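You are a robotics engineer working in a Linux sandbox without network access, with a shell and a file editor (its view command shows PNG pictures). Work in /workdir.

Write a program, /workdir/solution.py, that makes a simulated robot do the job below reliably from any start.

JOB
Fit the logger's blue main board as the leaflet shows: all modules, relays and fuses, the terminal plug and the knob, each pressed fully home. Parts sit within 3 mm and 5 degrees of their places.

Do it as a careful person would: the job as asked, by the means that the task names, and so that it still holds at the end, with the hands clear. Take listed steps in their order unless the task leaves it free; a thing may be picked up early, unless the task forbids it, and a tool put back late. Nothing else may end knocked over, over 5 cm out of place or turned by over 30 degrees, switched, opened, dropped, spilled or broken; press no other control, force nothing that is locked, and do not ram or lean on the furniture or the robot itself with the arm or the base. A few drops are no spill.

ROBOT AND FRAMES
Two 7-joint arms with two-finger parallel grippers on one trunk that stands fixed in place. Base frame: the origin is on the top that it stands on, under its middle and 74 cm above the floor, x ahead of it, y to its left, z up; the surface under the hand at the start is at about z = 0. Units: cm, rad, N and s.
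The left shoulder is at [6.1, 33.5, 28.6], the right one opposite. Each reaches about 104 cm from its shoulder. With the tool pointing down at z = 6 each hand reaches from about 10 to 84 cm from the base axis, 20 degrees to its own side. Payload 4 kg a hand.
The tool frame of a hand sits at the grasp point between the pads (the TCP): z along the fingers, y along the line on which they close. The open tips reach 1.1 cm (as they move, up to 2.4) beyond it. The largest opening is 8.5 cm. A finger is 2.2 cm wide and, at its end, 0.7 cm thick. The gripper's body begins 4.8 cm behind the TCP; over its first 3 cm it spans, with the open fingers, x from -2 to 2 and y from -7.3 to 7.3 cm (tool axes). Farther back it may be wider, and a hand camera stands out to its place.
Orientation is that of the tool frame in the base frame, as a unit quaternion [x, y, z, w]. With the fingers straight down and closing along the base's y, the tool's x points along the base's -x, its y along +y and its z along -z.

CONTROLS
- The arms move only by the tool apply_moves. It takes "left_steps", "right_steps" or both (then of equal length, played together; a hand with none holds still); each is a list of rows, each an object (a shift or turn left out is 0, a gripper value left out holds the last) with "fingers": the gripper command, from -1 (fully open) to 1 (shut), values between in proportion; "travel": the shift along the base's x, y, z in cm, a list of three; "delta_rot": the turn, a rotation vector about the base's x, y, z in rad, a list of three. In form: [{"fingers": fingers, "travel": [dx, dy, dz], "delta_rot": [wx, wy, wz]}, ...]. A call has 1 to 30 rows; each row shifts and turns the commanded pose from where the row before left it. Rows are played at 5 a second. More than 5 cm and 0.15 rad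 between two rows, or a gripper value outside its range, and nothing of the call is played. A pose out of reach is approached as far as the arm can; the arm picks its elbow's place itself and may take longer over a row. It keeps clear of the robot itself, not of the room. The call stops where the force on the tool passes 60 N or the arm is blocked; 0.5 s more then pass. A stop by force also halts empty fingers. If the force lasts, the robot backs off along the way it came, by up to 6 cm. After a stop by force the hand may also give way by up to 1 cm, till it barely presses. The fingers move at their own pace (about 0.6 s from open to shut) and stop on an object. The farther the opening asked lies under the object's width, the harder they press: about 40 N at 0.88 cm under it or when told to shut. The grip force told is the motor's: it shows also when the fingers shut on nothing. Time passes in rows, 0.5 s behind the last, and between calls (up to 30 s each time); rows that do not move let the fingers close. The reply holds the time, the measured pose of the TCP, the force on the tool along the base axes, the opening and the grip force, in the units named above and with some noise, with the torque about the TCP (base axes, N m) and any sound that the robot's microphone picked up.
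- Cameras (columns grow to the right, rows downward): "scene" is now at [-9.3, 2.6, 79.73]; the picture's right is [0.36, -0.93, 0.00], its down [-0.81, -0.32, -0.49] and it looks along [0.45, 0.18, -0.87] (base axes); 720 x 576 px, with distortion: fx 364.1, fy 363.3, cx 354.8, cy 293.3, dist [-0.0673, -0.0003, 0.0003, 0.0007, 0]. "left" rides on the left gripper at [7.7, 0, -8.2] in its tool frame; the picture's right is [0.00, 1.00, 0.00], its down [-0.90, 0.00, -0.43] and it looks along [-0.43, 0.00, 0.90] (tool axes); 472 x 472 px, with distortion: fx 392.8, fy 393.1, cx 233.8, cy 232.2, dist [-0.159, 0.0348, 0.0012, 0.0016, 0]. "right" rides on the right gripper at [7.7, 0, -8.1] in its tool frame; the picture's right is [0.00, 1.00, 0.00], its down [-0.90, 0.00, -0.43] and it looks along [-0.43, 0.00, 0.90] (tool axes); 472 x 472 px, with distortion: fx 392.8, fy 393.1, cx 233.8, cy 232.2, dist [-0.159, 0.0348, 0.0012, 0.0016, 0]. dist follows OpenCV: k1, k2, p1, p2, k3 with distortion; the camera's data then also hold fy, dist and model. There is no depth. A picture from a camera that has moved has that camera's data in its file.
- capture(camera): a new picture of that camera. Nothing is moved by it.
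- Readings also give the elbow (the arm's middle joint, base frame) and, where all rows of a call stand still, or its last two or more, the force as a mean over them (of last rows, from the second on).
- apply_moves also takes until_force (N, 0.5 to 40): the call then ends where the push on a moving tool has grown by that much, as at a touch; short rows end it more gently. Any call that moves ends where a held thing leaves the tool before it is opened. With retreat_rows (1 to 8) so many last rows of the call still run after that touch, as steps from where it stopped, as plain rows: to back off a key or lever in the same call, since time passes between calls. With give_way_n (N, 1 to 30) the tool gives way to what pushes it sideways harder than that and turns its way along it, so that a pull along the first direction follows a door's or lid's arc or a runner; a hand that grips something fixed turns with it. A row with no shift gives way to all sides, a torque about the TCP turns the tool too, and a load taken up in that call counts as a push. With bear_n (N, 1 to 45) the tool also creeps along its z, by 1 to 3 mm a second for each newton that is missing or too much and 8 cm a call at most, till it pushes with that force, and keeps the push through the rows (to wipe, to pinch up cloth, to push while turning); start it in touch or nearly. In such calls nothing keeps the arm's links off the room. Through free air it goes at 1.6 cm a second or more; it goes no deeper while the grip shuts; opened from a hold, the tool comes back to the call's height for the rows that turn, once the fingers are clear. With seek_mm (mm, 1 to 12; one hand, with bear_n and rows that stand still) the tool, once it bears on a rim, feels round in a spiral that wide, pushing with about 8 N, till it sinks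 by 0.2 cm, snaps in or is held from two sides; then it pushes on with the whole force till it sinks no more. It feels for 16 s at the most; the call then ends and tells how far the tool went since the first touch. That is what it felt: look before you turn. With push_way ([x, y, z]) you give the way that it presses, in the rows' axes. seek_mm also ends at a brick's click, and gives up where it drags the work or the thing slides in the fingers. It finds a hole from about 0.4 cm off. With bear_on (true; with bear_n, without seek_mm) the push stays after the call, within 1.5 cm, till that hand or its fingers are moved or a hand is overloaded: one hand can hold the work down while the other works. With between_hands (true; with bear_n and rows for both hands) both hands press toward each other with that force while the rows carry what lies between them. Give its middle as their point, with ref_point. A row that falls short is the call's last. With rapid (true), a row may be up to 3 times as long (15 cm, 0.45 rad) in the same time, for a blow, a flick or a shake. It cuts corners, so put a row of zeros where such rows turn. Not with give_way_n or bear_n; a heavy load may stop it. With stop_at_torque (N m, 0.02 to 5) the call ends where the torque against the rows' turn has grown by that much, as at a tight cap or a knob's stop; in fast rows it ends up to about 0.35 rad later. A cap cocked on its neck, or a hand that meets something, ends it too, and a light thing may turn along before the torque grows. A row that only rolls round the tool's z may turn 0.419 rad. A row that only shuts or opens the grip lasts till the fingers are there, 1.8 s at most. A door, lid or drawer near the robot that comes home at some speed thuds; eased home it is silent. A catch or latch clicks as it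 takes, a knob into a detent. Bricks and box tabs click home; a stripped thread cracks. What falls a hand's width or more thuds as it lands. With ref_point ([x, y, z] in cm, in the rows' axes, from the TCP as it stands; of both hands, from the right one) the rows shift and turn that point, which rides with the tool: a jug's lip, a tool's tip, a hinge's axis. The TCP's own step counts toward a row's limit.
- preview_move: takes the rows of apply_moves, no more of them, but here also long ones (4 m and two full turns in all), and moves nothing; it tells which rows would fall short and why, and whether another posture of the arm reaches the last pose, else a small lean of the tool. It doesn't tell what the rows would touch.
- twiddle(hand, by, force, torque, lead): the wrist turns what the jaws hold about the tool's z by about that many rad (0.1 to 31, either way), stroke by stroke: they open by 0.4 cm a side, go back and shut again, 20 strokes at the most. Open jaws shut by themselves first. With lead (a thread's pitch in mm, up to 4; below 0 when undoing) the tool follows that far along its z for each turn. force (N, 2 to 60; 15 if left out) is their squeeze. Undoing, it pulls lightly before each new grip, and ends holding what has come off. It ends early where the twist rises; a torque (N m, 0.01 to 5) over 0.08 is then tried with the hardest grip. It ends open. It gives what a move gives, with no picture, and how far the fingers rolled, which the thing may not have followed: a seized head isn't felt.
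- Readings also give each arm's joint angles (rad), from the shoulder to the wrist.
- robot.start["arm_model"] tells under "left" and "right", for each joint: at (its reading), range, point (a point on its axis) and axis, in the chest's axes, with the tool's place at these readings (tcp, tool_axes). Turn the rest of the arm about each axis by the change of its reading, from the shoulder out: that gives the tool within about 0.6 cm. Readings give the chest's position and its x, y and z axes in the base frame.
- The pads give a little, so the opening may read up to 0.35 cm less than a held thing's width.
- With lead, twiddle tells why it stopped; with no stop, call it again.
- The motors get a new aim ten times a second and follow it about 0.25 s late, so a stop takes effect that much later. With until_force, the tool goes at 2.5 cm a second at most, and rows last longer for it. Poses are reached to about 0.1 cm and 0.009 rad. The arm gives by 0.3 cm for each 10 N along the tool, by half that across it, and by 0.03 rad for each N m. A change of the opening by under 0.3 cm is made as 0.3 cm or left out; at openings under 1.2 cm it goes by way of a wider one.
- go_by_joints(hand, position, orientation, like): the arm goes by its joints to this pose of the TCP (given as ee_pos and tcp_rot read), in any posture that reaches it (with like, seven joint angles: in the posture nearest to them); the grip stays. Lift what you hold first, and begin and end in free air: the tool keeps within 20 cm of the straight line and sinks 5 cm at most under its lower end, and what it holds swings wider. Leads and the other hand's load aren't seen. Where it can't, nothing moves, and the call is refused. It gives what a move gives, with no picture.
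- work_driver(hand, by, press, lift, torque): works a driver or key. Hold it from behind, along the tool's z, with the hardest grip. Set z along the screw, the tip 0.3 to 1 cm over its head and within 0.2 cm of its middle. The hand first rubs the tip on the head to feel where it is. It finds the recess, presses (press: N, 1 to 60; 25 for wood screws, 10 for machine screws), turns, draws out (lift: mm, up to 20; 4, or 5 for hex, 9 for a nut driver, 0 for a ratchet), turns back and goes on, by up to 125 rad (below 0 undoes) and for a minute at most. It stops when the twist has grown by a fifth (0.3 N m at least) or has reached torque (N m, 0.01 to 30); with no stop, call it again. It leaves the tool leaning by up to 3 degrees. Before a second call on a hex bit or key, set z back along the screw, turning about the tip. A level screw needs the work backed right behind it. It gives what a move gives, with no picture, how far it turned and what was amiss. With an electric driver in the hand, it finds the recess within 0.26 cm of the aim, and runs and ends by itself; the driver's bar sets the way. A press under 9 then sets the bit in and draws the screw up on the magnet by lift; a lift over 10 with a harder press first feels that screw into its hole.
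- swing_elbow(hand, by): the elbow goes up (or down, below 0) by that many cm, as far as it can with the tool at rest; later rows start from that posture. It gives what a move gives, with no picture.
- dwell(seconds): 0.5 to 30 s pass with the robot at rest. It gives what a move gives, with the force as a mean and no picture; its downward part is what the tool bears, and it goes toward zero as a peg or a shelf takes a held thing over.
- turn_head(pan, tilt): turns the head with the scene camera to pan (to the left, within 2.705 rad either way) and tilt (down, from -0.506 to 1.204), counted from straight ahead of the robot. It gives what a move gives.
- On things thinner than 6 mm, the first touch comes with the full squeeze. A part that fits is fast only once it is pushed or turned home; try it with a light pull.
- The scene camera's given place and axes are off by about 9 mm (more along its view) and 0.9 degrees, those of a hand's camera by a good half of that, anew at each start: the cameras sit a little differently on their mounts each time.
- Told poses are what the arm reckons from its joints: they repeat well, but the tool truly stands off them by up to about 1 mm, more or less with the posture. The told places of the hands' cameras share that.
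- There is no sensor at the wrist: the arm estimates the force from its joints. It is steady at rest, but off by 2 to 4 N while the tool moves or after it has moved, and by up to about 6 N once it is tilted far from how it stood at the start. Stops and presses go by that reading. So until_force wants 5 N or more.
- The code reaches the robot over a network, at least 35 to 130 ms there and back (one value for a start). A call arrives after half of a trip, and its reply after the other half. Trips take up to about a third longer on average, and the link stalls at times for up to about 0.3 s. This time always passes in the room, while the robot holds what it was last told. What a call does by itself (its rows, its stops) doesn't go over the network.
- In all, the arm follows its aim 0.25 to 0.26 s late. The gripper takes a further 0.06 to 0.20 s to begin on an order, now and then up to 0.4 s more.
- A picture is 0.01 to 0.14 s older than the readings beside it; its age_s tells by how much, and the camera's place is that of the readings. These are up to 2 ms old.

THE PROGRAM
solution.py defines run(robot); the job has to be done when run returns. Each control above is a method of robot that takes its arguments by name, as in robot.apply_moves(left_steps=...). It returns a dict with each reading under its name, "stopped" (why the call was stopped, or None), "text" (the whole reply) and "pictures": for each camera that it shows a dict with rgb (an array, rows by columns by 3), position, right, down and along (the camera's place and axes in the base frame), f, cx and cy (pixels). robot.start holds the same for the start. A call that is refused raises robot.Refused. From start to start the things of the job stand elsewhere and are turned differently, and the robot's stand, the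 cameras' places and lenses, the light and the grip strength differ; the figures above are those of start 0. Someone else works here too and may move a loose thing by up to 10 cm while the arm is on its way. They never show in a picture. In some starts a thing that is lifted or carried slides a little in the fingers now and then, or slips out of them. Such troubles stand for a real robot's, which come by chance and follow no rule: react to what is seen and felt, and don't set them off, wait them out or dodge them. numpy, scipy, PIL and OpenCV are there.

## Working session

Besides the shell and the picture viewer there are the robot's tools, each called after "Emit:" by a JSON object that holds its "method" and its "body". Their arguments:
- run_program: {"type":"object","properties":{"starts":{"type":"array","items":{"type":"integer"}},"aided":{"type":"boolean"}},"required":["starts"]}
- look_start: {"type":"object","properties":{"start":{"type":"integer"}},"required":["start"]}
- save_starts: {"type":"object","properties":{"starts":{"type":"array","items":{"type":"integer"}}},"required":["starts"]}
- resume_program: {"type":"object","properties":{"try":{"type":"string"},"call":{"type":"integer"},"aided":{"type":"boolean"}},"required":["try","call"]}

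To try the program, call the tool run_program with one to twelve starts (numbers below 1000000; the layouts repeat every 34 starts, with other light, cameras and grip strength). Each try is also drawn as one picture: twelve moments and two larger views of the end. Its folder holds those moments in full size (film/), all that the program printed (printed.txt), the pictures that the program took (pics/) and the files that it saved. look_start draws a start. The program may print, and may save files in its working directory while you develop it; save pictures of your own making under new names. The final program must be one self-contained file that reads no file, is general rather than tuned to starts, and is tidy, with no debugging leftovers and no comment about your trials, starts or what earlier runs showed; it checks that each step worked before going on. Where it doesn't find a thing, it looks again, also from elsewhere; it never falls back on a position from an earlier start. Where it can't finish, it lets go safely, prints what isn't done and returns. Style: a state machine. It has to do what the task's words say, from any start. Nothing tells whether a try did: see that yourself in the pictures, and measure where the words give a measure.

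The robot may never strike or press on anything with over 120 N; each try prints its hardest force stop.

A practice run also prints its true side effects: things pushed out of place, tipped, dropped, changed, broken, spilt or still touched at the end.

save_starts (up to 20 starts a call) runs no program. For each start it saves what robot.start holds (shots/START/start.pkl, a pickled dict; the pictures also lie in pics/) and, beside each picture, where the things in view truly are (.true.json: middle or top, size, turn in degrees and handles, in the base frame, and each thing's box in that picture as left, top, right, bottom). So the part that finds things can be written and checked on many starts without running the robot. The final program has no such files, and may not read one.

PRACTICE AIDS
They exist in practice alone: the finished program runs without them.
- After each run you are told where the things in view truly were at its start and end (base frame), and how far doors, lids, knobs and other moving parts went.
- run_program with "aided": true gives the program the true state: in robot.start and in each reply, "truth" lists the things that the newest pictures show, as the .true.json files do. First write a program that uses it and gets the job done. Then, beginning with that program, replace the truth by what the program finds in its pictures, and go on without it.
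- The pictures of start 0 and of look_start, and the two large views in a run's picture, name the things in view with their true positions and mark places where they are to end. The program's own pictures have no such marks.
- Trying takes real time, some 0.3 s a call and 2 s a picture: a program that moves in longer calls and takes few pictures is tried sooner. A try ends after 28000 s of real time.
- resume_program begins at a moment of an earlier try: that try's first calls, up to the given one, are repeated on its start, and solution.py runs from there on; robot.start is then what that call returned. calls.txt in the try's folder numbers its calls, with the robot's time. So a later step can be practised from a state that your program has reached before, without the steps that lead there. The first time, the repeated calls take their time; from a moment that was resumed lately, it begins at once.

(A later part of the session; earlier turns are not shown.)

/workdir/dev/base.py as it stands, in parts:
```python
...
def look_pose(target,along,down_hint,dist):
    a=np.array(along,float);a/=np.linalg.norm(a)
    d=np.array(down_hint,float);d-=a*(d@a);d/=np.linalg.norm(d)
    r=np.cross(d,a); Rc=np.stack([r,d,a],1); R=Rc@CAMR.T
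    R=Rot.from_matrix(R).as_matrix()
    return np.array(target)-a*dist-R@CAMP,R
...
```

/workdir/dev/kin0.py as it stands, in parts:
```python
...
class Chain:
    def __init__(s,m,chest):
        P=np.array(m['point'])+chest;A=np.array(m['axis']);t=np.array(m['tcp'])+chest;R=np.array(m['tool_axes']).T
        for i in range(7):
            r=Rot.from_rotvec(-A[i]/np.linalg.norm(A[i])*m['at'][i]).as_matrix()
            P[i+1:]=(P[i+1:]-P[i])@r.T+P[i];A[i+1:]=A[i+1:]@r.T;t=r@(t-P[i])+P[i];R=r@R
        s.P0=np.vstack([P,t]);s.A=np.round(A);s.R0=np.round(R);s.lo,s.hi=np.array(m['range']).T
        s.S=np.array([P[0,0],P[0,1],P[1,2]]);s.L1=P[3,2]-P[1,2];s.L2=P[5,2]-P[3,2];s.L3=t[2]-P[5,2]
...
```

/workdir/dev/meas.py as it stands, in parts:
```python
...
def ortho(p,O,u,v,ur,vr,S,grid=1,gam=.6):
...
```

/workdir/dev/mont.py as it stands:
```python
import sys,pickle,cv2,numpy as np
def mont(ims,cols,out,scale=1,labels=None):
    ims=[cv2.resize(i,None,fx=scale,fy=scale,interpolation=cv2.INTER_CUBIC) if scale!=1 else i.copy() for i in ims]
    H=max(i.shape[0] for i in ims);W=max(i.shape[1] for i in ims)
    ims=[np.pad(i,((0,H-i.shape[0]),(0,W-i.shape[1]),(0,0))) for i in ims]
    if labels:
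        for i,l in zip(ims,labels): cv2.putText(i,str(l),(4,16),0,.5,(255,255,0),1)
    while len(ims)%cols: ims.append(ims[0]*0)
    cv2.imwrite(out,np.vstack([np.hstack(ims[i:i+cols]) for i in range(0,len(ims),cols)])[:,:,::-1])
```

View /workdir/viz/a.png

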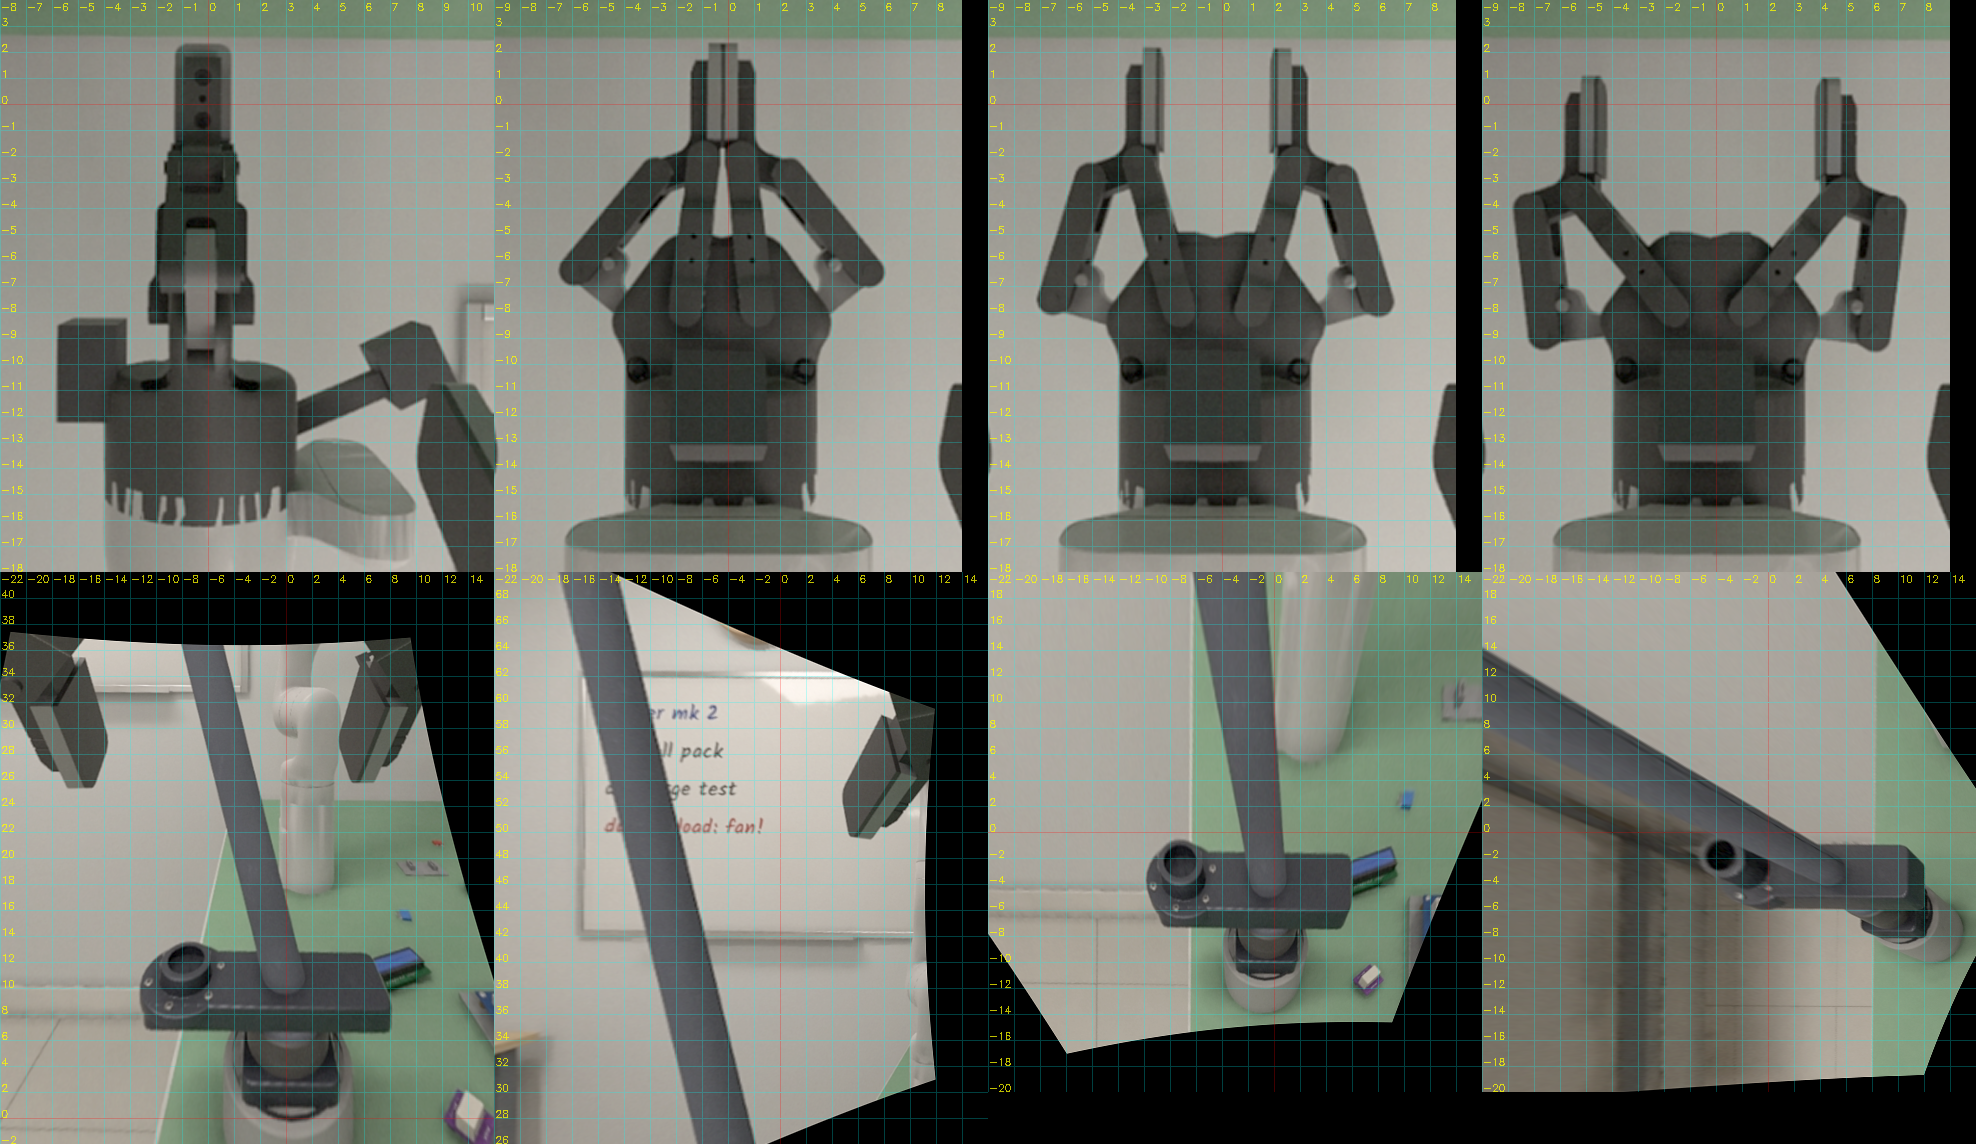

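```bash
cd /workdir
python3 -c "
import sys;sys.path.insert(0,'dev')
from meas import *
S=[0,1,9,15,23,31]
ims=[ortho(pickle.load(open(f'shots/{s}/start.pkl','rb'))['pictures']['scene'],[0,0,0],[0,-1,0],[1,0,0],(-110,110),(-50,120),3,10,.8) for s in S]
mont(ims,3,'viz/a.png',1,S)
"
```

```text
(no output)
```

View /workdir/viz/a.png

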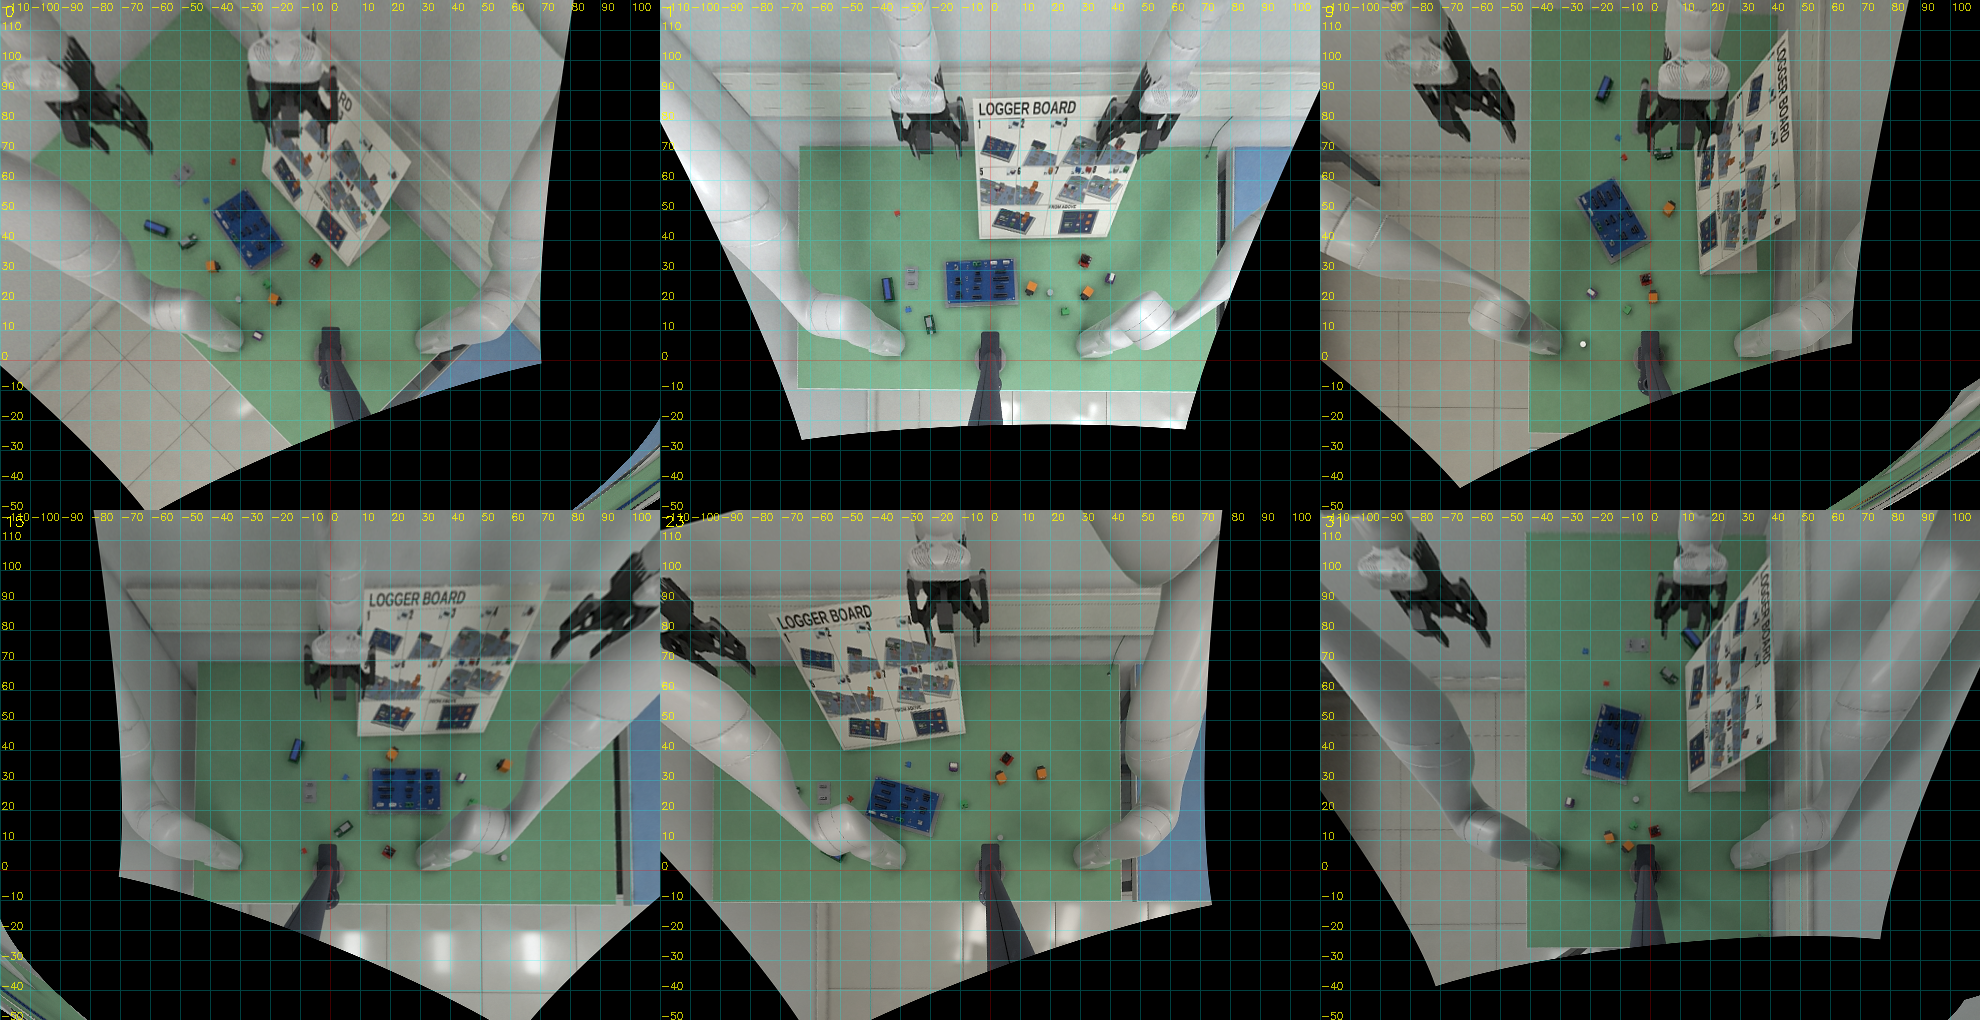

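```bash
cd /workdir; mkdir -p src; cat > src/00_head.py <<'E'
"""Fits the logger's main board in the order of its leaflet.

The head camera finds the table, the leaflet, the board and the loose parts. The hand
cameras are calibrated on the board and then measure each part on the table, in the
fingers and in its socket, by fitting box models to the edges in the picture. A planner
with its own kinematics picks arm, grip and route, and sets a part down in between where
it has to be turned upright or passed to the other arm. A state machine (Job) drives it.

Lengths are in cm, angles in rad; poses are 4 x 4 matrices in the base frame.
"""
import itertools
from dataclasses import dataclass, field

import cv2
import numpy as np
from scipy.spatial.transform import Rotation
E
cat > src/10_geometry.py <<'E'
# ---------------------------------------------------------------------------- geometry

EX, EY, EZ = np.eye(3)
CORNERS = np.array(list(itertools.product((-1.0, 1.0), repeat=3)))


def unit(v):
    return v / np.maximum(np.linalg.norm(v, axis=-1, keepdims=True), 1e-9)


def turn(vector):
    return Rotation.from_rotvec(vector).as_matrix()


def turn_vector(matrix):
    return Rotation.from_matrix(matrix).as_rotvec()


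def pose(rotation=None, place=(0, 0, 0)):
    out = np.eye(4)
    out[:3, :3] = np.eye(3) if rotation is None else rotation
    out[:3, 3] = place
    return out


def flat_pose(x, y, yaw, z=0.0):
    return pose(turn(EZ * yaw), (x, y, z))


def inverse(t):
    return pose(t[:3, :3].T, -t[:3, :3].T @ t[:3, 3])


def carry(t, points):
    return np.asarray(points, float) @ t[:3, :3].T + t[:3, 3]


def raised(t, height):
    return pose(place=EZ * height) @ t


def nudge(step, about=(0, 0, 0)):
    """The motion that turns by step[3:] about a point and shifts by step[:3]."""
    rotation = turn(step[3:])
    return pose(rotation, step[:3] + about - rotation @ about)


def difference(a, b, about=(0, 0, 0)):
    """The step that nudge() needs to bring pose b onto pose a."""
    motion = a @ inverse(b)
    return np.r_[carry(motion, about) - about, turn_vector(motion[:3, :3])]


def heading(v):
    return np.arctan2(v[1], v[0])


def level(angle):
    return np.array([np.cos(angle), np.sin(angle), 0.0])


class Boxes:
    """A set of oriented boxes: middles, axes (as columns) and half sizes."""

    def __init__(self, middle=(), axes=(), half=()):
        self.middle = np.reshape(middle, (-1, 3)).astype(float)
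        self.axes = np.reshape(axes, (-1, 3, 3)).astype(float)
        self.half = np.reshape(half, (-1, 3)).astype(float)

    @staticmethod
    def of(spans):
        """Boxes along the axes, each given as (x0, x1, y0, y1, z0, z1)."""
        spans = np.reshape(spans, (-1, 3, 2))
        return Boxes(spans.mean(2), [np.eye(3)] * len(spans), np.ptp(spans, axis=2) / 2)

    @staticmethod
    def join(sets):
        sets = [Boxes(), *sets]
        return Boxes(*(np.concatenate([getattr(s, name) for s in sets])
                       for name in ("middle", "axes", "half")))

    def __len__(self):
        return len(self.middle)

    def __getitem__(self, which):
        return Boxes(self.middle[which], self.axes[which], self.half[which])

    def moved(self, t):
        return Boxes(carry(t, self.middle), t[:3, :3] @ self.axes, self.half)

    def grown(self, margin):
        return Boxes(self.middle, self.axes, self.half + margin)

    def corners(self):
        return self.middle[:, None] + (CORNERS * self.half[:, None]) @ self.axes.transpose(0, 2, 1)

    def _along_axes(self, vectors):
        return (vectors @ self.axes.transpose(1, 0, 2).reshape(3, -1)).reshape(len(vectors), len(self), 3)

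    def distance(self, points):
        """Signed distance of each point from each box."""
        local = self._along_axes(points) - np.einsum("bi,bij->bj", self.middle, self.axes)
        x, y, z = np.moveaxis(np.abs(local) - self.half, 2, 0)
        outside = np.sqrt(np.maximum(x, 0) ** 2 + np.maximum(y, 0) ** 2 + np.maximum(z, 0) ** 2)
        return outside + np.minimum(np.maximum(np.maximum(x, y), z), 0)

    def entry(self, origin, rays):
        """Where each ray enters each box, in lengths of the ray (inf for a miss)."""
        start = np.einsum("bi,bij->bj", origin - self.middle, self.axes)
        rate = 1 / (self._along_axes(rays) + 1e-12)
        centre, reach = -start * rate, self.half * np.abs(rate)
        first, last = np.moveaxis(centre - reach, 2, 0), np.moveaxis(centre + reach, 2, 0)
        near = np.maximum(np.maximum(first[0], first[1]), first[2])
        far = np.minimum(np.minimum(last[0], last[1]), last[2])
        return np.where((near <= far) & (near > 0), near, np.inf)

    def separation(self, other):
        """Pair by pair, the widest gap along any separating axis (below 0: they overlap)."""
        r = self.axes.transpose(0, 2, 1) @ other.axes
        t = np.einsum("ni,nij->nj", other.middle - self.middle, self.axes)
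        a, b, size = self.half, other.half, np.abs(r)
        own = np.abs(t) - a - np.einsum("nij,nj->ni", size, b)
        theirs = np.abs(np.einsum("ni,nij->nj", t, r)) - b - np.einsum("nij,ni->nj", size, a)
        i, j = [1, 2, 0], [2, 0, 1]
        across = (np.abs(t[:, j, None] * r[:, i] - t[:, i, None] * r[:, j])
                  - a[:, i, None] * size[:, j] - a[:, j, None] * size[:, i]
                  - b[:, None, i] * size[:, :, j] - b[:, None, j] * size[:, :, i])
        length = np.sqrt(np.maximum(1 - r * r, 1e-12))
        across = np.where(length > 0.05, across / length, -np.inf)
        return np.hstack([own, theirs, across.reshape(-1, 9)]).max(1)
E
cat > src/40_arm.py <<'E'
# ---------------------------------------------------------------------------- arms and routes

FULL_OPENING = 8.5
JOINT_MARGIN = 0.07
SWIVELS = np.linspace(-1.5, 1.5, 13)


def tip_reach(width):
    """How far the finger tips stand beyond the TCP at this opening."""
    return np.sqrt(5.715 ** 2 - (width / 2 - 0.6) ** 2) - 3.3


def finger_boxes(width, widest=None):
    """Pads and their backs in the tool frame; with widest, all that they sweep up to that opening."""
    inner, outer = width / 2, (widest or width) / 2
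    tip, root = tip_reach(width), tip_reach(2 * outer) - 3.75
    return Boxes.of([(-x, x, side * (inner + y0), side * (outer + y1), root, tip - short)
                     for x, y0, y1, short in ((1.1, 0, 0.65, 0), (0.75, 0.65, 1.25, 0.65))
                     for side in (-1, 1)])


def body_boxes(width):
    """The rest of the gripper with its cameras, in the tool frame."""
    half, root = width / 2, tip_reach(width) - 3.75
    knuckle = 6.2 + 0.17 * width
    return Boxes.of([(-1.45, 1.45, side * (half - 0.1), side * (half + 1.6), -5.0, root) for side in (-1, 1)]
                    + [(-1.4, 1.4, -half - 3.4, half + 3.4, -5.0, root - 0.6),
                       (-2.0, 2.0, -knuckle, knuckle, -9.6, -4.8),
                       (-3.8, 3.8, -3.8, 3.8, -17.0, -9.8),
                       (-5.7, -3.0, -1.6, 1.6, -12.2, -8.1),
                       (5.6, 10.0, -1.6, 1.6, -12.0, -8.0),
                       (3.0, 7.6, -4.7, 4.7, -17.2, -13.6)])


def hand_boxes(width, margin, finger_margin=None, widest=None):
    fingers = finger_boxes(width, widest).grown(margin if finger_margin is None else finger_margin)
    return Boxes.join([fingers, body_boxes(widest or width).grown(margin)])


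def ball_chain(a, b, radius, count):
    return [(*(np.add(a, np.subtract(b, a) * k)), radius) for k in np.linspace(0, 1, count)]


MAST = np.array(ball_chain((0, 0, 1), (0, 0, 3), 5.0, 2) + ball_chain((-9, 0, 9.3), (5.8, 0, 9.3), 2.7, 8)
                + ball_chain((0, 0, 10), (-17, 0, 76), 2.5, 24) + [(-14, 0, 80, 9.0)])

# Balls that cover an arm: (joint, next joint, share of the way between them, radius).
LIMBS = np.array([(1, 3, 0.0, 6.2)] + [(1, 3, k, 5.2) for k in np.linspace(0.14, 0.86, 6)]
                 + [(3, 5, 0.0, 6.4)] + [(3, 5, k, 4.6) for k in np.linspace(0.17, 0.83, 5)]
                 + [(5, 7, 0.0, 5.2), (5, 7, 0.16, 4.8), (5, 7, 0.3, 4.2), (5, 7, 0.42, 4.0)])
UPPER_ARM, WRIST = slice(0, 5), slice(12, None)


class Chain:
    """Kinematics of one arm; all methods work on many postures at once."""

    def __init__(self, model, chest):
        points = np.vstack([model["point"], model["tcp"]]) + chest
        axes, tool = np.array(model["axis"]), np.array(model["tool_axes"]).T
        for i, angle in enumerate(model["at"]):
            back = turn(-unit(axes[i]) * angle)
            points[i + 1:] = (points[i + 1:] - points[i]) @ back.T + points[i]
            axes[i + 1:], tool = axes[i + 1:] @ back.T, back @ tool
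        self.points, self.axes, self.tool = points, np.round(axes), np.round(tool)
        self.low, self.high = np.array(model["range"]).T
        self.shoulder = np.r_[points[0, :2], points[1, 2]]
        self.upper, self.fore, self.hand = np.diff(points[[1, 3, 5, 7], 2])
        self.column = np.array(ball_chain(self.shoulder * (1, 1, 0), self.shoulder - 7 * EZ, 4.9, 8))

    def forward(self, q):
        """Joint places (the last is the TCP), joint axes and tool poses."""
        q = np.atleast_2d(q)
        rotation = np.tile(np.eye(3), (len(q), 1, 1))
        places, axes = np.empty((len(q), 8, 3)), np.empty((len(q), 7, 3))
        places[:, 0] = self.points[0]
        for i, axis in enumerate(self.axes):
            k, angle = np.cross(np.eye(3), axis), q[:, i, None, None]
            axes[:, i] = rotation @ axis
            rotation = rotation @ (np.eye(3) + np.sin(angle) * k + (1 - np.cos(angle)) * (k @ k))
            places[:, i + 1] = places[:, i] + rotation @ (self.points[i + 1] - self.points[i])
        tools = np.tile(np.eye(4), (len(q), 1, 1))
        tools[:, :3, :3], tools[:, :3, 3] = rotation @ self.tool, places[:, 7]
        return places, axes, tools

    def tool_pose(self, q):
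        return self.forward(q)[2][0]

    def balls(self, places):
        a, b = places[:, LIMBS[:, 0].astype(int)], places[:, LIMBS[:, 1].astype(int)]
        return a + (b - a) * LIMBS[:, 2:3]

    def slack(self, q):
        return np.minimum(q - self.low, self.high - q).min(-1) - JOINT_MARGIN

    def refine(self, q, target, rounds=3):
        """Moves postures onto tool poses by the least change; tells which of them arrive."""
        q = np.array(q, float, ndmin=2)
        for left in range(rounds, -1, -1):
            places, axes, tools = self.forward(q)
            swing = turn_vector(target[..., :3, :3] @ tools[:, :3, :3].transpose(0, 2, 1))
            error = np.hstack([target[..., :3, 3] - places[:, 7], 30 * swing])
            if left:
                rows = np.concatenate([np.cross(axes, places[:, 7:] - places[:, :7]), 30 * axes], 2)
                square = rows.transpose(0, 2, 1) @ rows + np.eye(6)
                q += (rows @ np.linalg.solve(square, error[:, :, None]))[:, :, 0]
        return q, (np.linalg.norm(error, axis=1) < 0.1) & (self.slack(q) > 0)

    def postures(self, target):
        """Postures that put the tool at a pose, over elbow swivels and both kinds of shoulder and wrist."""
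        wrist = target[:3, 3] - target[:3, 2] * self.hand - self.shoulder
        span = np.linalg.norm(wrist)
        bend = np.arccos(np.clip((span ** 2 - self.upper ** 2 - self.fore ** 2)
                                 / (2 * self.upper * self.fore), -1, 1))
        if not 0.25 < bend < self.high[3] - JOINT_MARGIN:
            return np.empty((0, 7))
        line = wrist / span
        along = (self.upper ** 2 - self.fore ** 2 + span ** 2) / (2 * span)
        up = unit(EZ - line * line[2])
        circle = np.outer(np.cos(SWIVELS), up) + np.outer(np.sin(SWIVELS), np.cross(line, up))
        elbow = line * along + np.sqrt(self.upper ** 2 - along ** 2) * circle
        upper, fore = unit(elbow), unit(wrist - elbow)
        hinge = unit(np.cross(upper, fore))
        shoulder_turn = np.stack([np.cross(hinge, upper), hinge, upper], 2)
        wrist_turn = np.stack([np.cross(hinge, fore), hinge, fore], 1) @ target[:3, :3] @ self.tool.T

        def angles(m, sign):
            return np.c_[np.arctan2(sign * m[:, 1, 2], sign * m[:, 0, 2]),
                         sign * np.arccos(np.clip(m[:, 2, 2], -1, 1)),
                         np.arctan2(sign * m[:, 2, 1], -sign * m[:, 2, 0])]

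        q = np.vstack([np.c_[angles(shoulder_turn, a), np.full(len(SWIVELS), bend), angles(wrist_turn, b)]
                       for a in (1, -1) for b in (1, -1)]) * self.axes.sum(1)
        q, arrived = self.refine(q, target)
        return q[arrived]

    def strain(self, q):
        """How awkward postures are: low elbow, joints near their ends, twisted or straight wrist."""
        elbow = self.forward(q)[0][:, 3, 2]
        return ((self.shoulder[2] + self.upper - elbow) * 0.04 + 4 * np.maximum(0.2 - self.slack(q), 0)
                + 0.6 * np.maximum(np.abs(q[:, 4]) - 1.6, 0) + 4 * np.maximum(0.35 - np.abs(q[:, 5]), 0)
                + 2 * np.maximum(0.6 - q[:, 3], 0))


class Space:
    """What one arm has to keep clear of: boxes for the room, balls for the rest of the robot."""

    ARM_MARGIN, BODY_MARGIN = 1.2, 0.8

    def __init__(self, chain, boxes, balls):
        self.chain, self.boxes = chain, boxes
        self.balls = np.vstack([balls, MAST])
        self.large = boxes[boxes.corners()[:, :, 2].max(1) > 6]

    def hand_gap(self, tools, shape, enough=1.0):
        """For each tool pose, how far boxes in the tool frame stay from everything (at most enough)."""
        tools = np.reshape(tools, (-1, 4, 4))
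        rotations, origins = tools[:, :3, :3], tools[:, :3, 3]
        placed = Boxes(shape.middle @ rotations.transpose(0, 2, 1) + origins[:, None],
                       rotations[:, None] @ shape.axes, np.tile(shape.half, (len(tools), 1)))
        gap = placed.middle[:, 2] - (np.abs(placed.axes[:, 2]) * placed.half).sum(1)
        reach = np.linalg.norm(placed.half, axis=1)[:, None] + enough
        mine, theirs = np.nonzero(self.boxes.distance(placed.middle) < reach)
        if len(mine):
            np.minimum.at(gap, mine, placed[mine].separation(self.boxes[theirs]))
        gap = np.minimum(gap.reshape(len(tools), -1).min(1), enough)
        balls = np.vstack([self.balls, self.chain.column])
        local = (balls[:, :3] - origins[:, None]) @ rotations
        which, ball = np.nonzero(np.linalg.norm(local + 8 * EZ, axis=2) < 16 + balls[:, 3])
        if len(which):
            np.minimum.at(gap, which, shape.distance(local[which, ball]).min(1) - balls[ball, 3] - self.BODY_MARGIN)
        return gap

    def arm_gap(self, q, shape):
        """For each posture, how far the links stay from everything, and the hand from its own arm."""
        places, _, tools = self.chain.forward(q)
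        middles, radii = self.chain.balls(places), LIMBS[:, 3]
        moving = middles[:, 2:]
        room = np.minimum(self.large.distance(moving.reshape(-1, 3)).min(1, initial=np.inf).reshape(len(places), -1),
                          moving[:, :, 2] - 3)
        gaps = [room - radii[2:] - self.ARM_MARGIN]
        for mine, size, theirs, other in ((middles, radii, self.balls[None, :, :3], self.balls[:, 3]),
                                          (middles[:, WRIST], radii[WRIST], self.chain.column[None, :, :3], 4.9),
                                          (middles[:, WRIST], radii[WRIST], middles[:, UPPER_ARM], radii[UPPER_ARM])):
            square = ((mine ** 2).sum(2)[:, :, None] + (theirs ** 2).sum(2)[:, None]
                      - 2 * mine @ theirs.transpose(0, 2, 1))
            gaps.append((np.sqrt(np.abs(square)) - other).min(2) - size - self.ARM_MARGIN)
        local = (middles[:, UPPER_ARM] - places[:, 7:]) @ tools[:, :3, :3]
        gaps.append(shape.distance(local.reshape(-1, 3)).min(1).reshape(len(places), -1)
                    - radii[UPPER_ARM] - self.BODY_MARGIN)
        return np.hstack(gaps).min(1)

    def free(self, q, shape):
        q = np.atleast_2d(q)
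        good = self.arm_gap(q, shape) > 0
        if good.any():
            good[good] = self.hand_gap(self.chain.forward(q[good])[2], shape, 0.1) > 0
        return good

    def postures(self, tools, shape):
        """Postures at the first tool pose from which the arm can pass on to the others, with their strain."""
        first = self.chain.postures(tools[0])
        q, cost = first, np.zeros(len(first))
        for index, tool in enumerate(tools):
            if not len(q):
                break
            good = np.ones(len(q), bool)
            if index:
                after, good = self.chain.refine(q, tool)
                q, good = after, good & (np.abs(after - q).max(1) < 0.7)
            gap = self.arm_gap(q, shape)
            good &= gap > 0
            cost = np.maximum(cost, self.chain.strain(q) + 0.3 * np.maximum(3 - gap, 0))
            first, q, cost = first[good], q[good], cost[good]
        return first, cost


def between(a, b, step):
    count = int(np.ceil(np.abs(b - a).max() / step)) + 1
    return np.linspace(a, b, max(count, 2))


class Router:
    """Finds joint waypoints from one posture to another; allowed() may narrow down the tool poses."""

    def __init__(self, space, shape, allowed=None):
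        self.space, self.chain, self.shape, self.allowed = space, space.chain, shape, allowed
        self.random = np.random.default_rng(0)

    def passable(self, q):
        good = self.space.free(q, self.shape)
        return good & self.allowed(self.chain.forward(q)[2]) if self.allowed else good

    def clear(self, a, b):
        line = between(a, b, 0.03)[1:]
        return self.passable(line[len(line) // 2 % 6::6]).all() and self.passable(line).all() \
            if len(line) > 6 else self.passable(line).all()

    def route(self, start, goal, patience=400):
        """The waypoints after start, or None."""
        path = [start, goal] if self.clear(start, goal) else self.arch(start, goal) or self.grow(start, goal, patience)
        return path and self.shorten(path)[1:]

    def arch(self, start, goal):
        """Lets the tool travel straight, rising on the way only as far as it has to."""
        line = between(start, goal, 0.2)
        line = np.linspace(start, goal, max(len(line), 7))
        share = np.linspace(0, 1, len(line))[:, None]
        tools = self.chain.forward(line)[2]
        straight = tools[0, :3, 3] + share * (tools[-1, :3, 3] - tools[0, :3, 3])
        for height in (0, 4, 10, 20, 32):
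            tools[:, :3, 3] = straight + height * EZ * np.minimum(4 * np.minimum(share, 1 - share), 1)
            q, arrived = self.chain.refine(line, tools, 6)
            path = [start, *q[1:-1][arrived[1:-1]], goal]
            if self.passable(np.array(path[1:])).all() and all(self.clear(*leg) for leg in zip(path, path[1:])):
                return path
        return None

    def grow(self, start, goal, patience):
        """Two random trees that grow toward each other."""
        trees = [([start], [None]), ([goal], [None])]
        for round_ in range(patience):
            spread = 0.3 + 1.2 * round_ / patience
            aim = start + self.random.random(7) * (goal - start) + self.random.normal(0, spread, 7)
            aim = np.clip(aim, self.chain.low + 2 * JOINT_MARGIN, self.chain.high - 2 * JOINT_MARGIN)
            tip = self.extend(trees[round_ % 2], aim, 0.6)
            if tip is not None:
                other = self.extend(trees[1 - round_ % 2], tip, np.inf)
                if other is not None and np.allclose(tip, other):
                    return self.branch(trees[0])[::-1] + self.branch(trees[1])[1:]
        return None

    def extend(self, tree, aim, longest):
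        nodes, parents = tree
        nearest = int(np.linalg.norm(np.array(nodes) - aim, axis=1).argmin())
        way = aim - nodes[nearest]
        line = between(nodes[nearest], nodes[nearest] + way * min(1, longest / max(np.abs(way).max(), 1e-9)), 0.04)[1:]
        done = 0
        while done < len(line):
            good = np.logical_and.accumulate(self.passable(line[done:done + 16]))
            done += good.sum()
            if not good.all():
                break
        if done < min(3, len(line)):
            return None
        nodes.append(line[done - 1])
        parents.append(nearest)
        return nodes[-1]

    @staticmethod
    def branch(tree):
        nodes, parents = tree
        index, out = len(nodes) - 1, []
        while index is not None:
            out.append(nodes[index])
            index = parents[index]
        return out

    def shorten(self, path):
        out, at = [path[0]], 0
        while at < len(path) - 1:
            at = next((k for k in range(len(path) - 1, at + 1, -1) if self.clear(path[at], path[k])), at + 1)
            out.append(path[at])
        return out
E
cat > dev/lib.py <<'E'
import glob,os
def load(ns,upto='99'):
    for f in sorted(glob.glob('/workdir/src/*.py')):
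        if os.path.basename(f)[:2]<=upto: exec(compile(open(f).read(),f,'exec'),ns)
E
cat > dev/gather.py <<'E'
import sys,pickle,time
sys.path.insert(0,'/workdir/dev')
import lib; lib.load(globals(),'49')
from base import look_pose
ALL=pickle.load(open('/workdir/dev/allt.pkl','rb'))
class G:
    def __init__(s,robot,layout):
        s.r=robot;s.last=robot.start;s.log=[]
        s.C={h:Chain(robot.start['arm_model'][h],np.array(robot.start['chest position'])) for h in('left','right')}
        s.T={}
        for t in ALL[layout]: s.T[t['name']+('2' if t['name'] in s.T else '')]=t
        bs=[Boxes.of([(69,200,-200,200,0,200),(-100,200,62,200,0,200)])]
        for n,t in s.T.items():
            F=flat_pose(*t['centre'][:2],np.radians(t['yaw']));sx,sy,sz=t['size']
            if 'leaflet' in n: bs.append(Boxes.of([(-21,21,0,33,-15,0)]).grown(1).moved(F@pose(turn(EX*.95),(0,-9.65,0))))
            else:
                if t['tilt']>45: sy,sz=sz,sy
                bs.append(Boxes.of([(-sx/2,sx/2,-sy/2,sy/2,0,sz)]).moved(F))
        s.boxes=Boxes.join(bs)
    def q(s,h): return np.array(s.last[h+'_joint angles'])
    def space(s,h):
        o='left' if h=='right' else 'right';P,_,T=s.C[o].forward(s.q(o))
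        balls=np.vstack([np.c_[s.C[o].balls(P)[0],LIMBS[:,3]],s.C[o].column,[[*carry(T[0],(1,0,-8)),10]]])
        return Space(s.C[h],s.boxes,balls)
    def goq(s,h,goal):
        t=time.time();path=Router(s.space(h),hand_boxes(s.last[h+'_width'],.8)).route(s.q(h),goal)
        if path is None: print('no route');return False
        print('route',len(path),'%.1f'%(time.time()-t))
        for w in path:
            for q in between(s.q(h),w,1.0)[1:]:
                T=s.C[h].tool_pose(q)
                try: s.last=s.r.go_by_joints(hand=h,position=T[:3,3].tolist(),orientation=Rotation.from_matrix(T[:3,:3]).as_quat().tolist(),like=q.tolist())
                except s.r.Refused as e: print('REF',e);return False
                if s.last['stopped']: print('STOP',s.last['stopped'])
        return True
    def options(s,h,T):
        sp=s.space(h);sh=hand_boxes(s.last[h+'_width'],1.)
        if sp.hand_gap(T,sh)[0]<=0: return None
        Q,c=sp.postures([T],sh)
        if not len(Q): return None
        c=c+.5*np.abs(Q-s.q(h)).max(1);return c.min(),Q[c.argmin()]
    def view(s,h,target,along,dist,tag,hints=None):
        a=unit(np.array(along,float));best=[]
        for d in hints or ([EZ,-EZ,np.cross(a,EZ),-np.cross(a,EZ)] if abs(a[2])<.99 else [EX,EY,-EX,-EY]):
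            p,R=look_pose(target,a,d,dist);o=s.options(h,pose(R,p))
            if o: best.append(o)
        if not best: print('no view',tag);return
        if s.goq(h,min(best,key=lambda o:o[0])[1]): s.cap(h,tag)
    def cap(s,h,tag):
        o=s.r.capture(camera=h);s.log.append((tag,h,o['pictures'][h],{k:v for k,v in s.last.items() if k not in('pictures','text')}))
    def park(s,h):
        q=np.array([0,0,0,1.0,0,1.5,0.]);q[0]=(-.3 if h=='left' else -.3);s.goq(h,q)
    def save(s): pickle.dump(s.log,open('log.pkl','wb'))
E
cat > solution.py <<'E'
import sys
sys.path.insert(0,'/workdir/dev')
from gather import *
def run(robot):
    g=G(robot,4)
    g.last=robot.apply_moves(left_steps=[{'travel':[-2,0,3]}]*3,right_steps=[{'travel':[-2,0,3]}]*3)
    g.park('left')
    c=np.array(g.T['blue main board']['centre'])
    for h in('right','left'):
        g.view(h,c,[0,0,-1],27,'board')
        for al,off in(([0,0,-1],[0,-6,0]),([0,0,-1],[0,6,0]),([.7,0,-1],[0,6,0]),([.7,0,-1],[0,-6,0]),([0,.8,-1],[0,-4,0]),([0,-.8,-1],[0,4,0]),([-.4,0,-1],[-3,0,0]),([1,0,-.5],[-4,-5,0]),([1,0,-.5],[-4,5,0])):
            g.view(h,c+off,al,18,'board')
        names=['orange relay','green terminal plug','red driver module','purple shunt module','silver knob'] if h=='right' else ['display module','controller module','red blade fuse','fuse stand']
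        for n in names:
            t=g.T[n];c2=np.array(t['centre']);y=np.radians(t['yaw'])
            g.view(h,c2,[0,0,-1],14.5,n)
            for k in range(4):
                g.view(h,c2,level(y+k*np.pi/2+.15)-EZ*.62,16,n)
        g.park(h)
    for pan in(-.7,0,.7):
        g.last=robot.turn_head(pan=pan,tilt=1.1);print(list(g.last['pictures']));g.cap('scene','scene')
    g.save()
E
```

```text
(no output)
```

Emit:
{"method": "run_program", "body": {"starts": [4]}}

```text
start 4: the program ran to its end; ended at 295 s after 161 calls; force stops 0; side effects: none; picture: runs/009_start4/film.png
truly, at the start (base frame, cm): blue main board middle [29.7, 1.8, 2.1], turned -85.0 degrees; display module middle [35.5, 26.0, 0.9], turned 10.0 degrees; controller module middle [38.9, 47.8, 0.9], turned -141.0 degrees; red driver module middle [38.0, -36.2, 1.4], turned -69.0 degrees; purple shunt module middle [25.1, -19.3, 1.0], turned 109.0 degrees; orange relay middle [32.5, -26.6, 1.1], turned -168.0 degrees; orange relay middle [7.7, -17.7, 1.1], turned -140.0 degrees; red blade fuse middle [24.5, 20.1, 0.2], turned -80.0 degrees; blue blade fuse middle [7.8, 7.4, 0.2], turned 140.0 degrees; green terminal plug middle [38.7, -17.4, 0.8], turned -58.0 degrees; silver knob middle [32.4, -19.0, 0.9], turned -103.0 degrees; logger leaflet middle [53.8, 2.0, 13.3], turned -84.0 degrees; fuse stand middle [27.5, 36.5, 0.6], turned -90.0 degrees
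truly, at the end (base frame, cm): blue main board middle [29.7, 1.8, 2.1], turned -85.0 degrees; display module middle [35.5, 26.0, 0.9], turned 10.0 degrees; controller module middle [38.9, 47.8, 0.9], turned -141.0 degrees; red driver module middle [38.0, -36.2, 1.4], turned -69.0 degrees; purple shunt module middle [25.1, -19.3, 1.0], turned 109.0 degrees; orange relay middle [32.5, -26.6, 1.1], turned -168.0 degrees; orange relay middle [7.7, -17.7, 1.1], turned -140.0 degrees; red blade fuse middle [24.5, 20.1, 0.2], turned -80.0 degrees; blue blade fuse middle [7.8, 7.4, 0.2], turned 140.0 degrees; green terminal plug middle [38.7, -17.4, 0.8], turned -58.0 degrees; silver knob middle [32.4, -19.0, 0.9], turned -103.0 degrees
route 1 0.0
route 1 0.0
route 1 0.0
route 1 0.0
route 1 0.0
route 1 0.0
route 2 0.0
route 1 0.0
route 1 0.0
no view board
route 1 0.0
route 2 0.0
route 2 0.1
route 1 0.0
no view orange relay
route 1 0.0
route 3 0.1
route 2 0.0
no view green terminal plug
route 2 0.0
no view green terminal plug
route 2 0.0
route 2 0.1
no view red driver module
route 2 0.0
route 1 0.0
route 1 0.0
route 1 0.0
route 1 0.0
route 1 0.0
no view purple shunt module
route 2 0.0
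route 2 0.0
no view silver knob
no view silver knob
route 1 0.0
route 1 0.0
route 1 0.0
route 1 0.0
route 1 0.0
route 1 0.0
route 1 0.0
route 1 0.0
route 1 0.0
route 1 0.0
no view board
route 2 0.1
route 2 0.1
no view display module
route 2 0.1
route 3 0.0
no view display module
route 2 0.1
no view controller module
no view controller module
no view controller module
route 2 0.1
route 2 0.0
no view red blade fuse
no view red blade fuse
route 2 0.0
route 1 0.0
route 2 0.1
no view fuse stand
no view fuse stand
route 2 0.1
route 1 0.0
route 1 0.0
[]
[]
[]
```

```bash
cd /workdir
python3 -c "
import sys;sys.path.insert(0,'dev')
from mont import *
L=pickle.load(open('runs/009_start4/log.pkl','rb'))
g=lambda im:(255*(im/255.)**.6).astype(np.uint8)
I=[i for i,l in enumerate(L) if l[0] not in('board','scene')]
mont([g(L[i][2]['rgb'])[136:336,134:334] for i in I],7,'viz/a.png',1.42,I)
mont([g(l[2]['rgb']) for l in L if l[0]=='scene'],3,'viz/b.png',.9)
"
```

```text
(no output)
```

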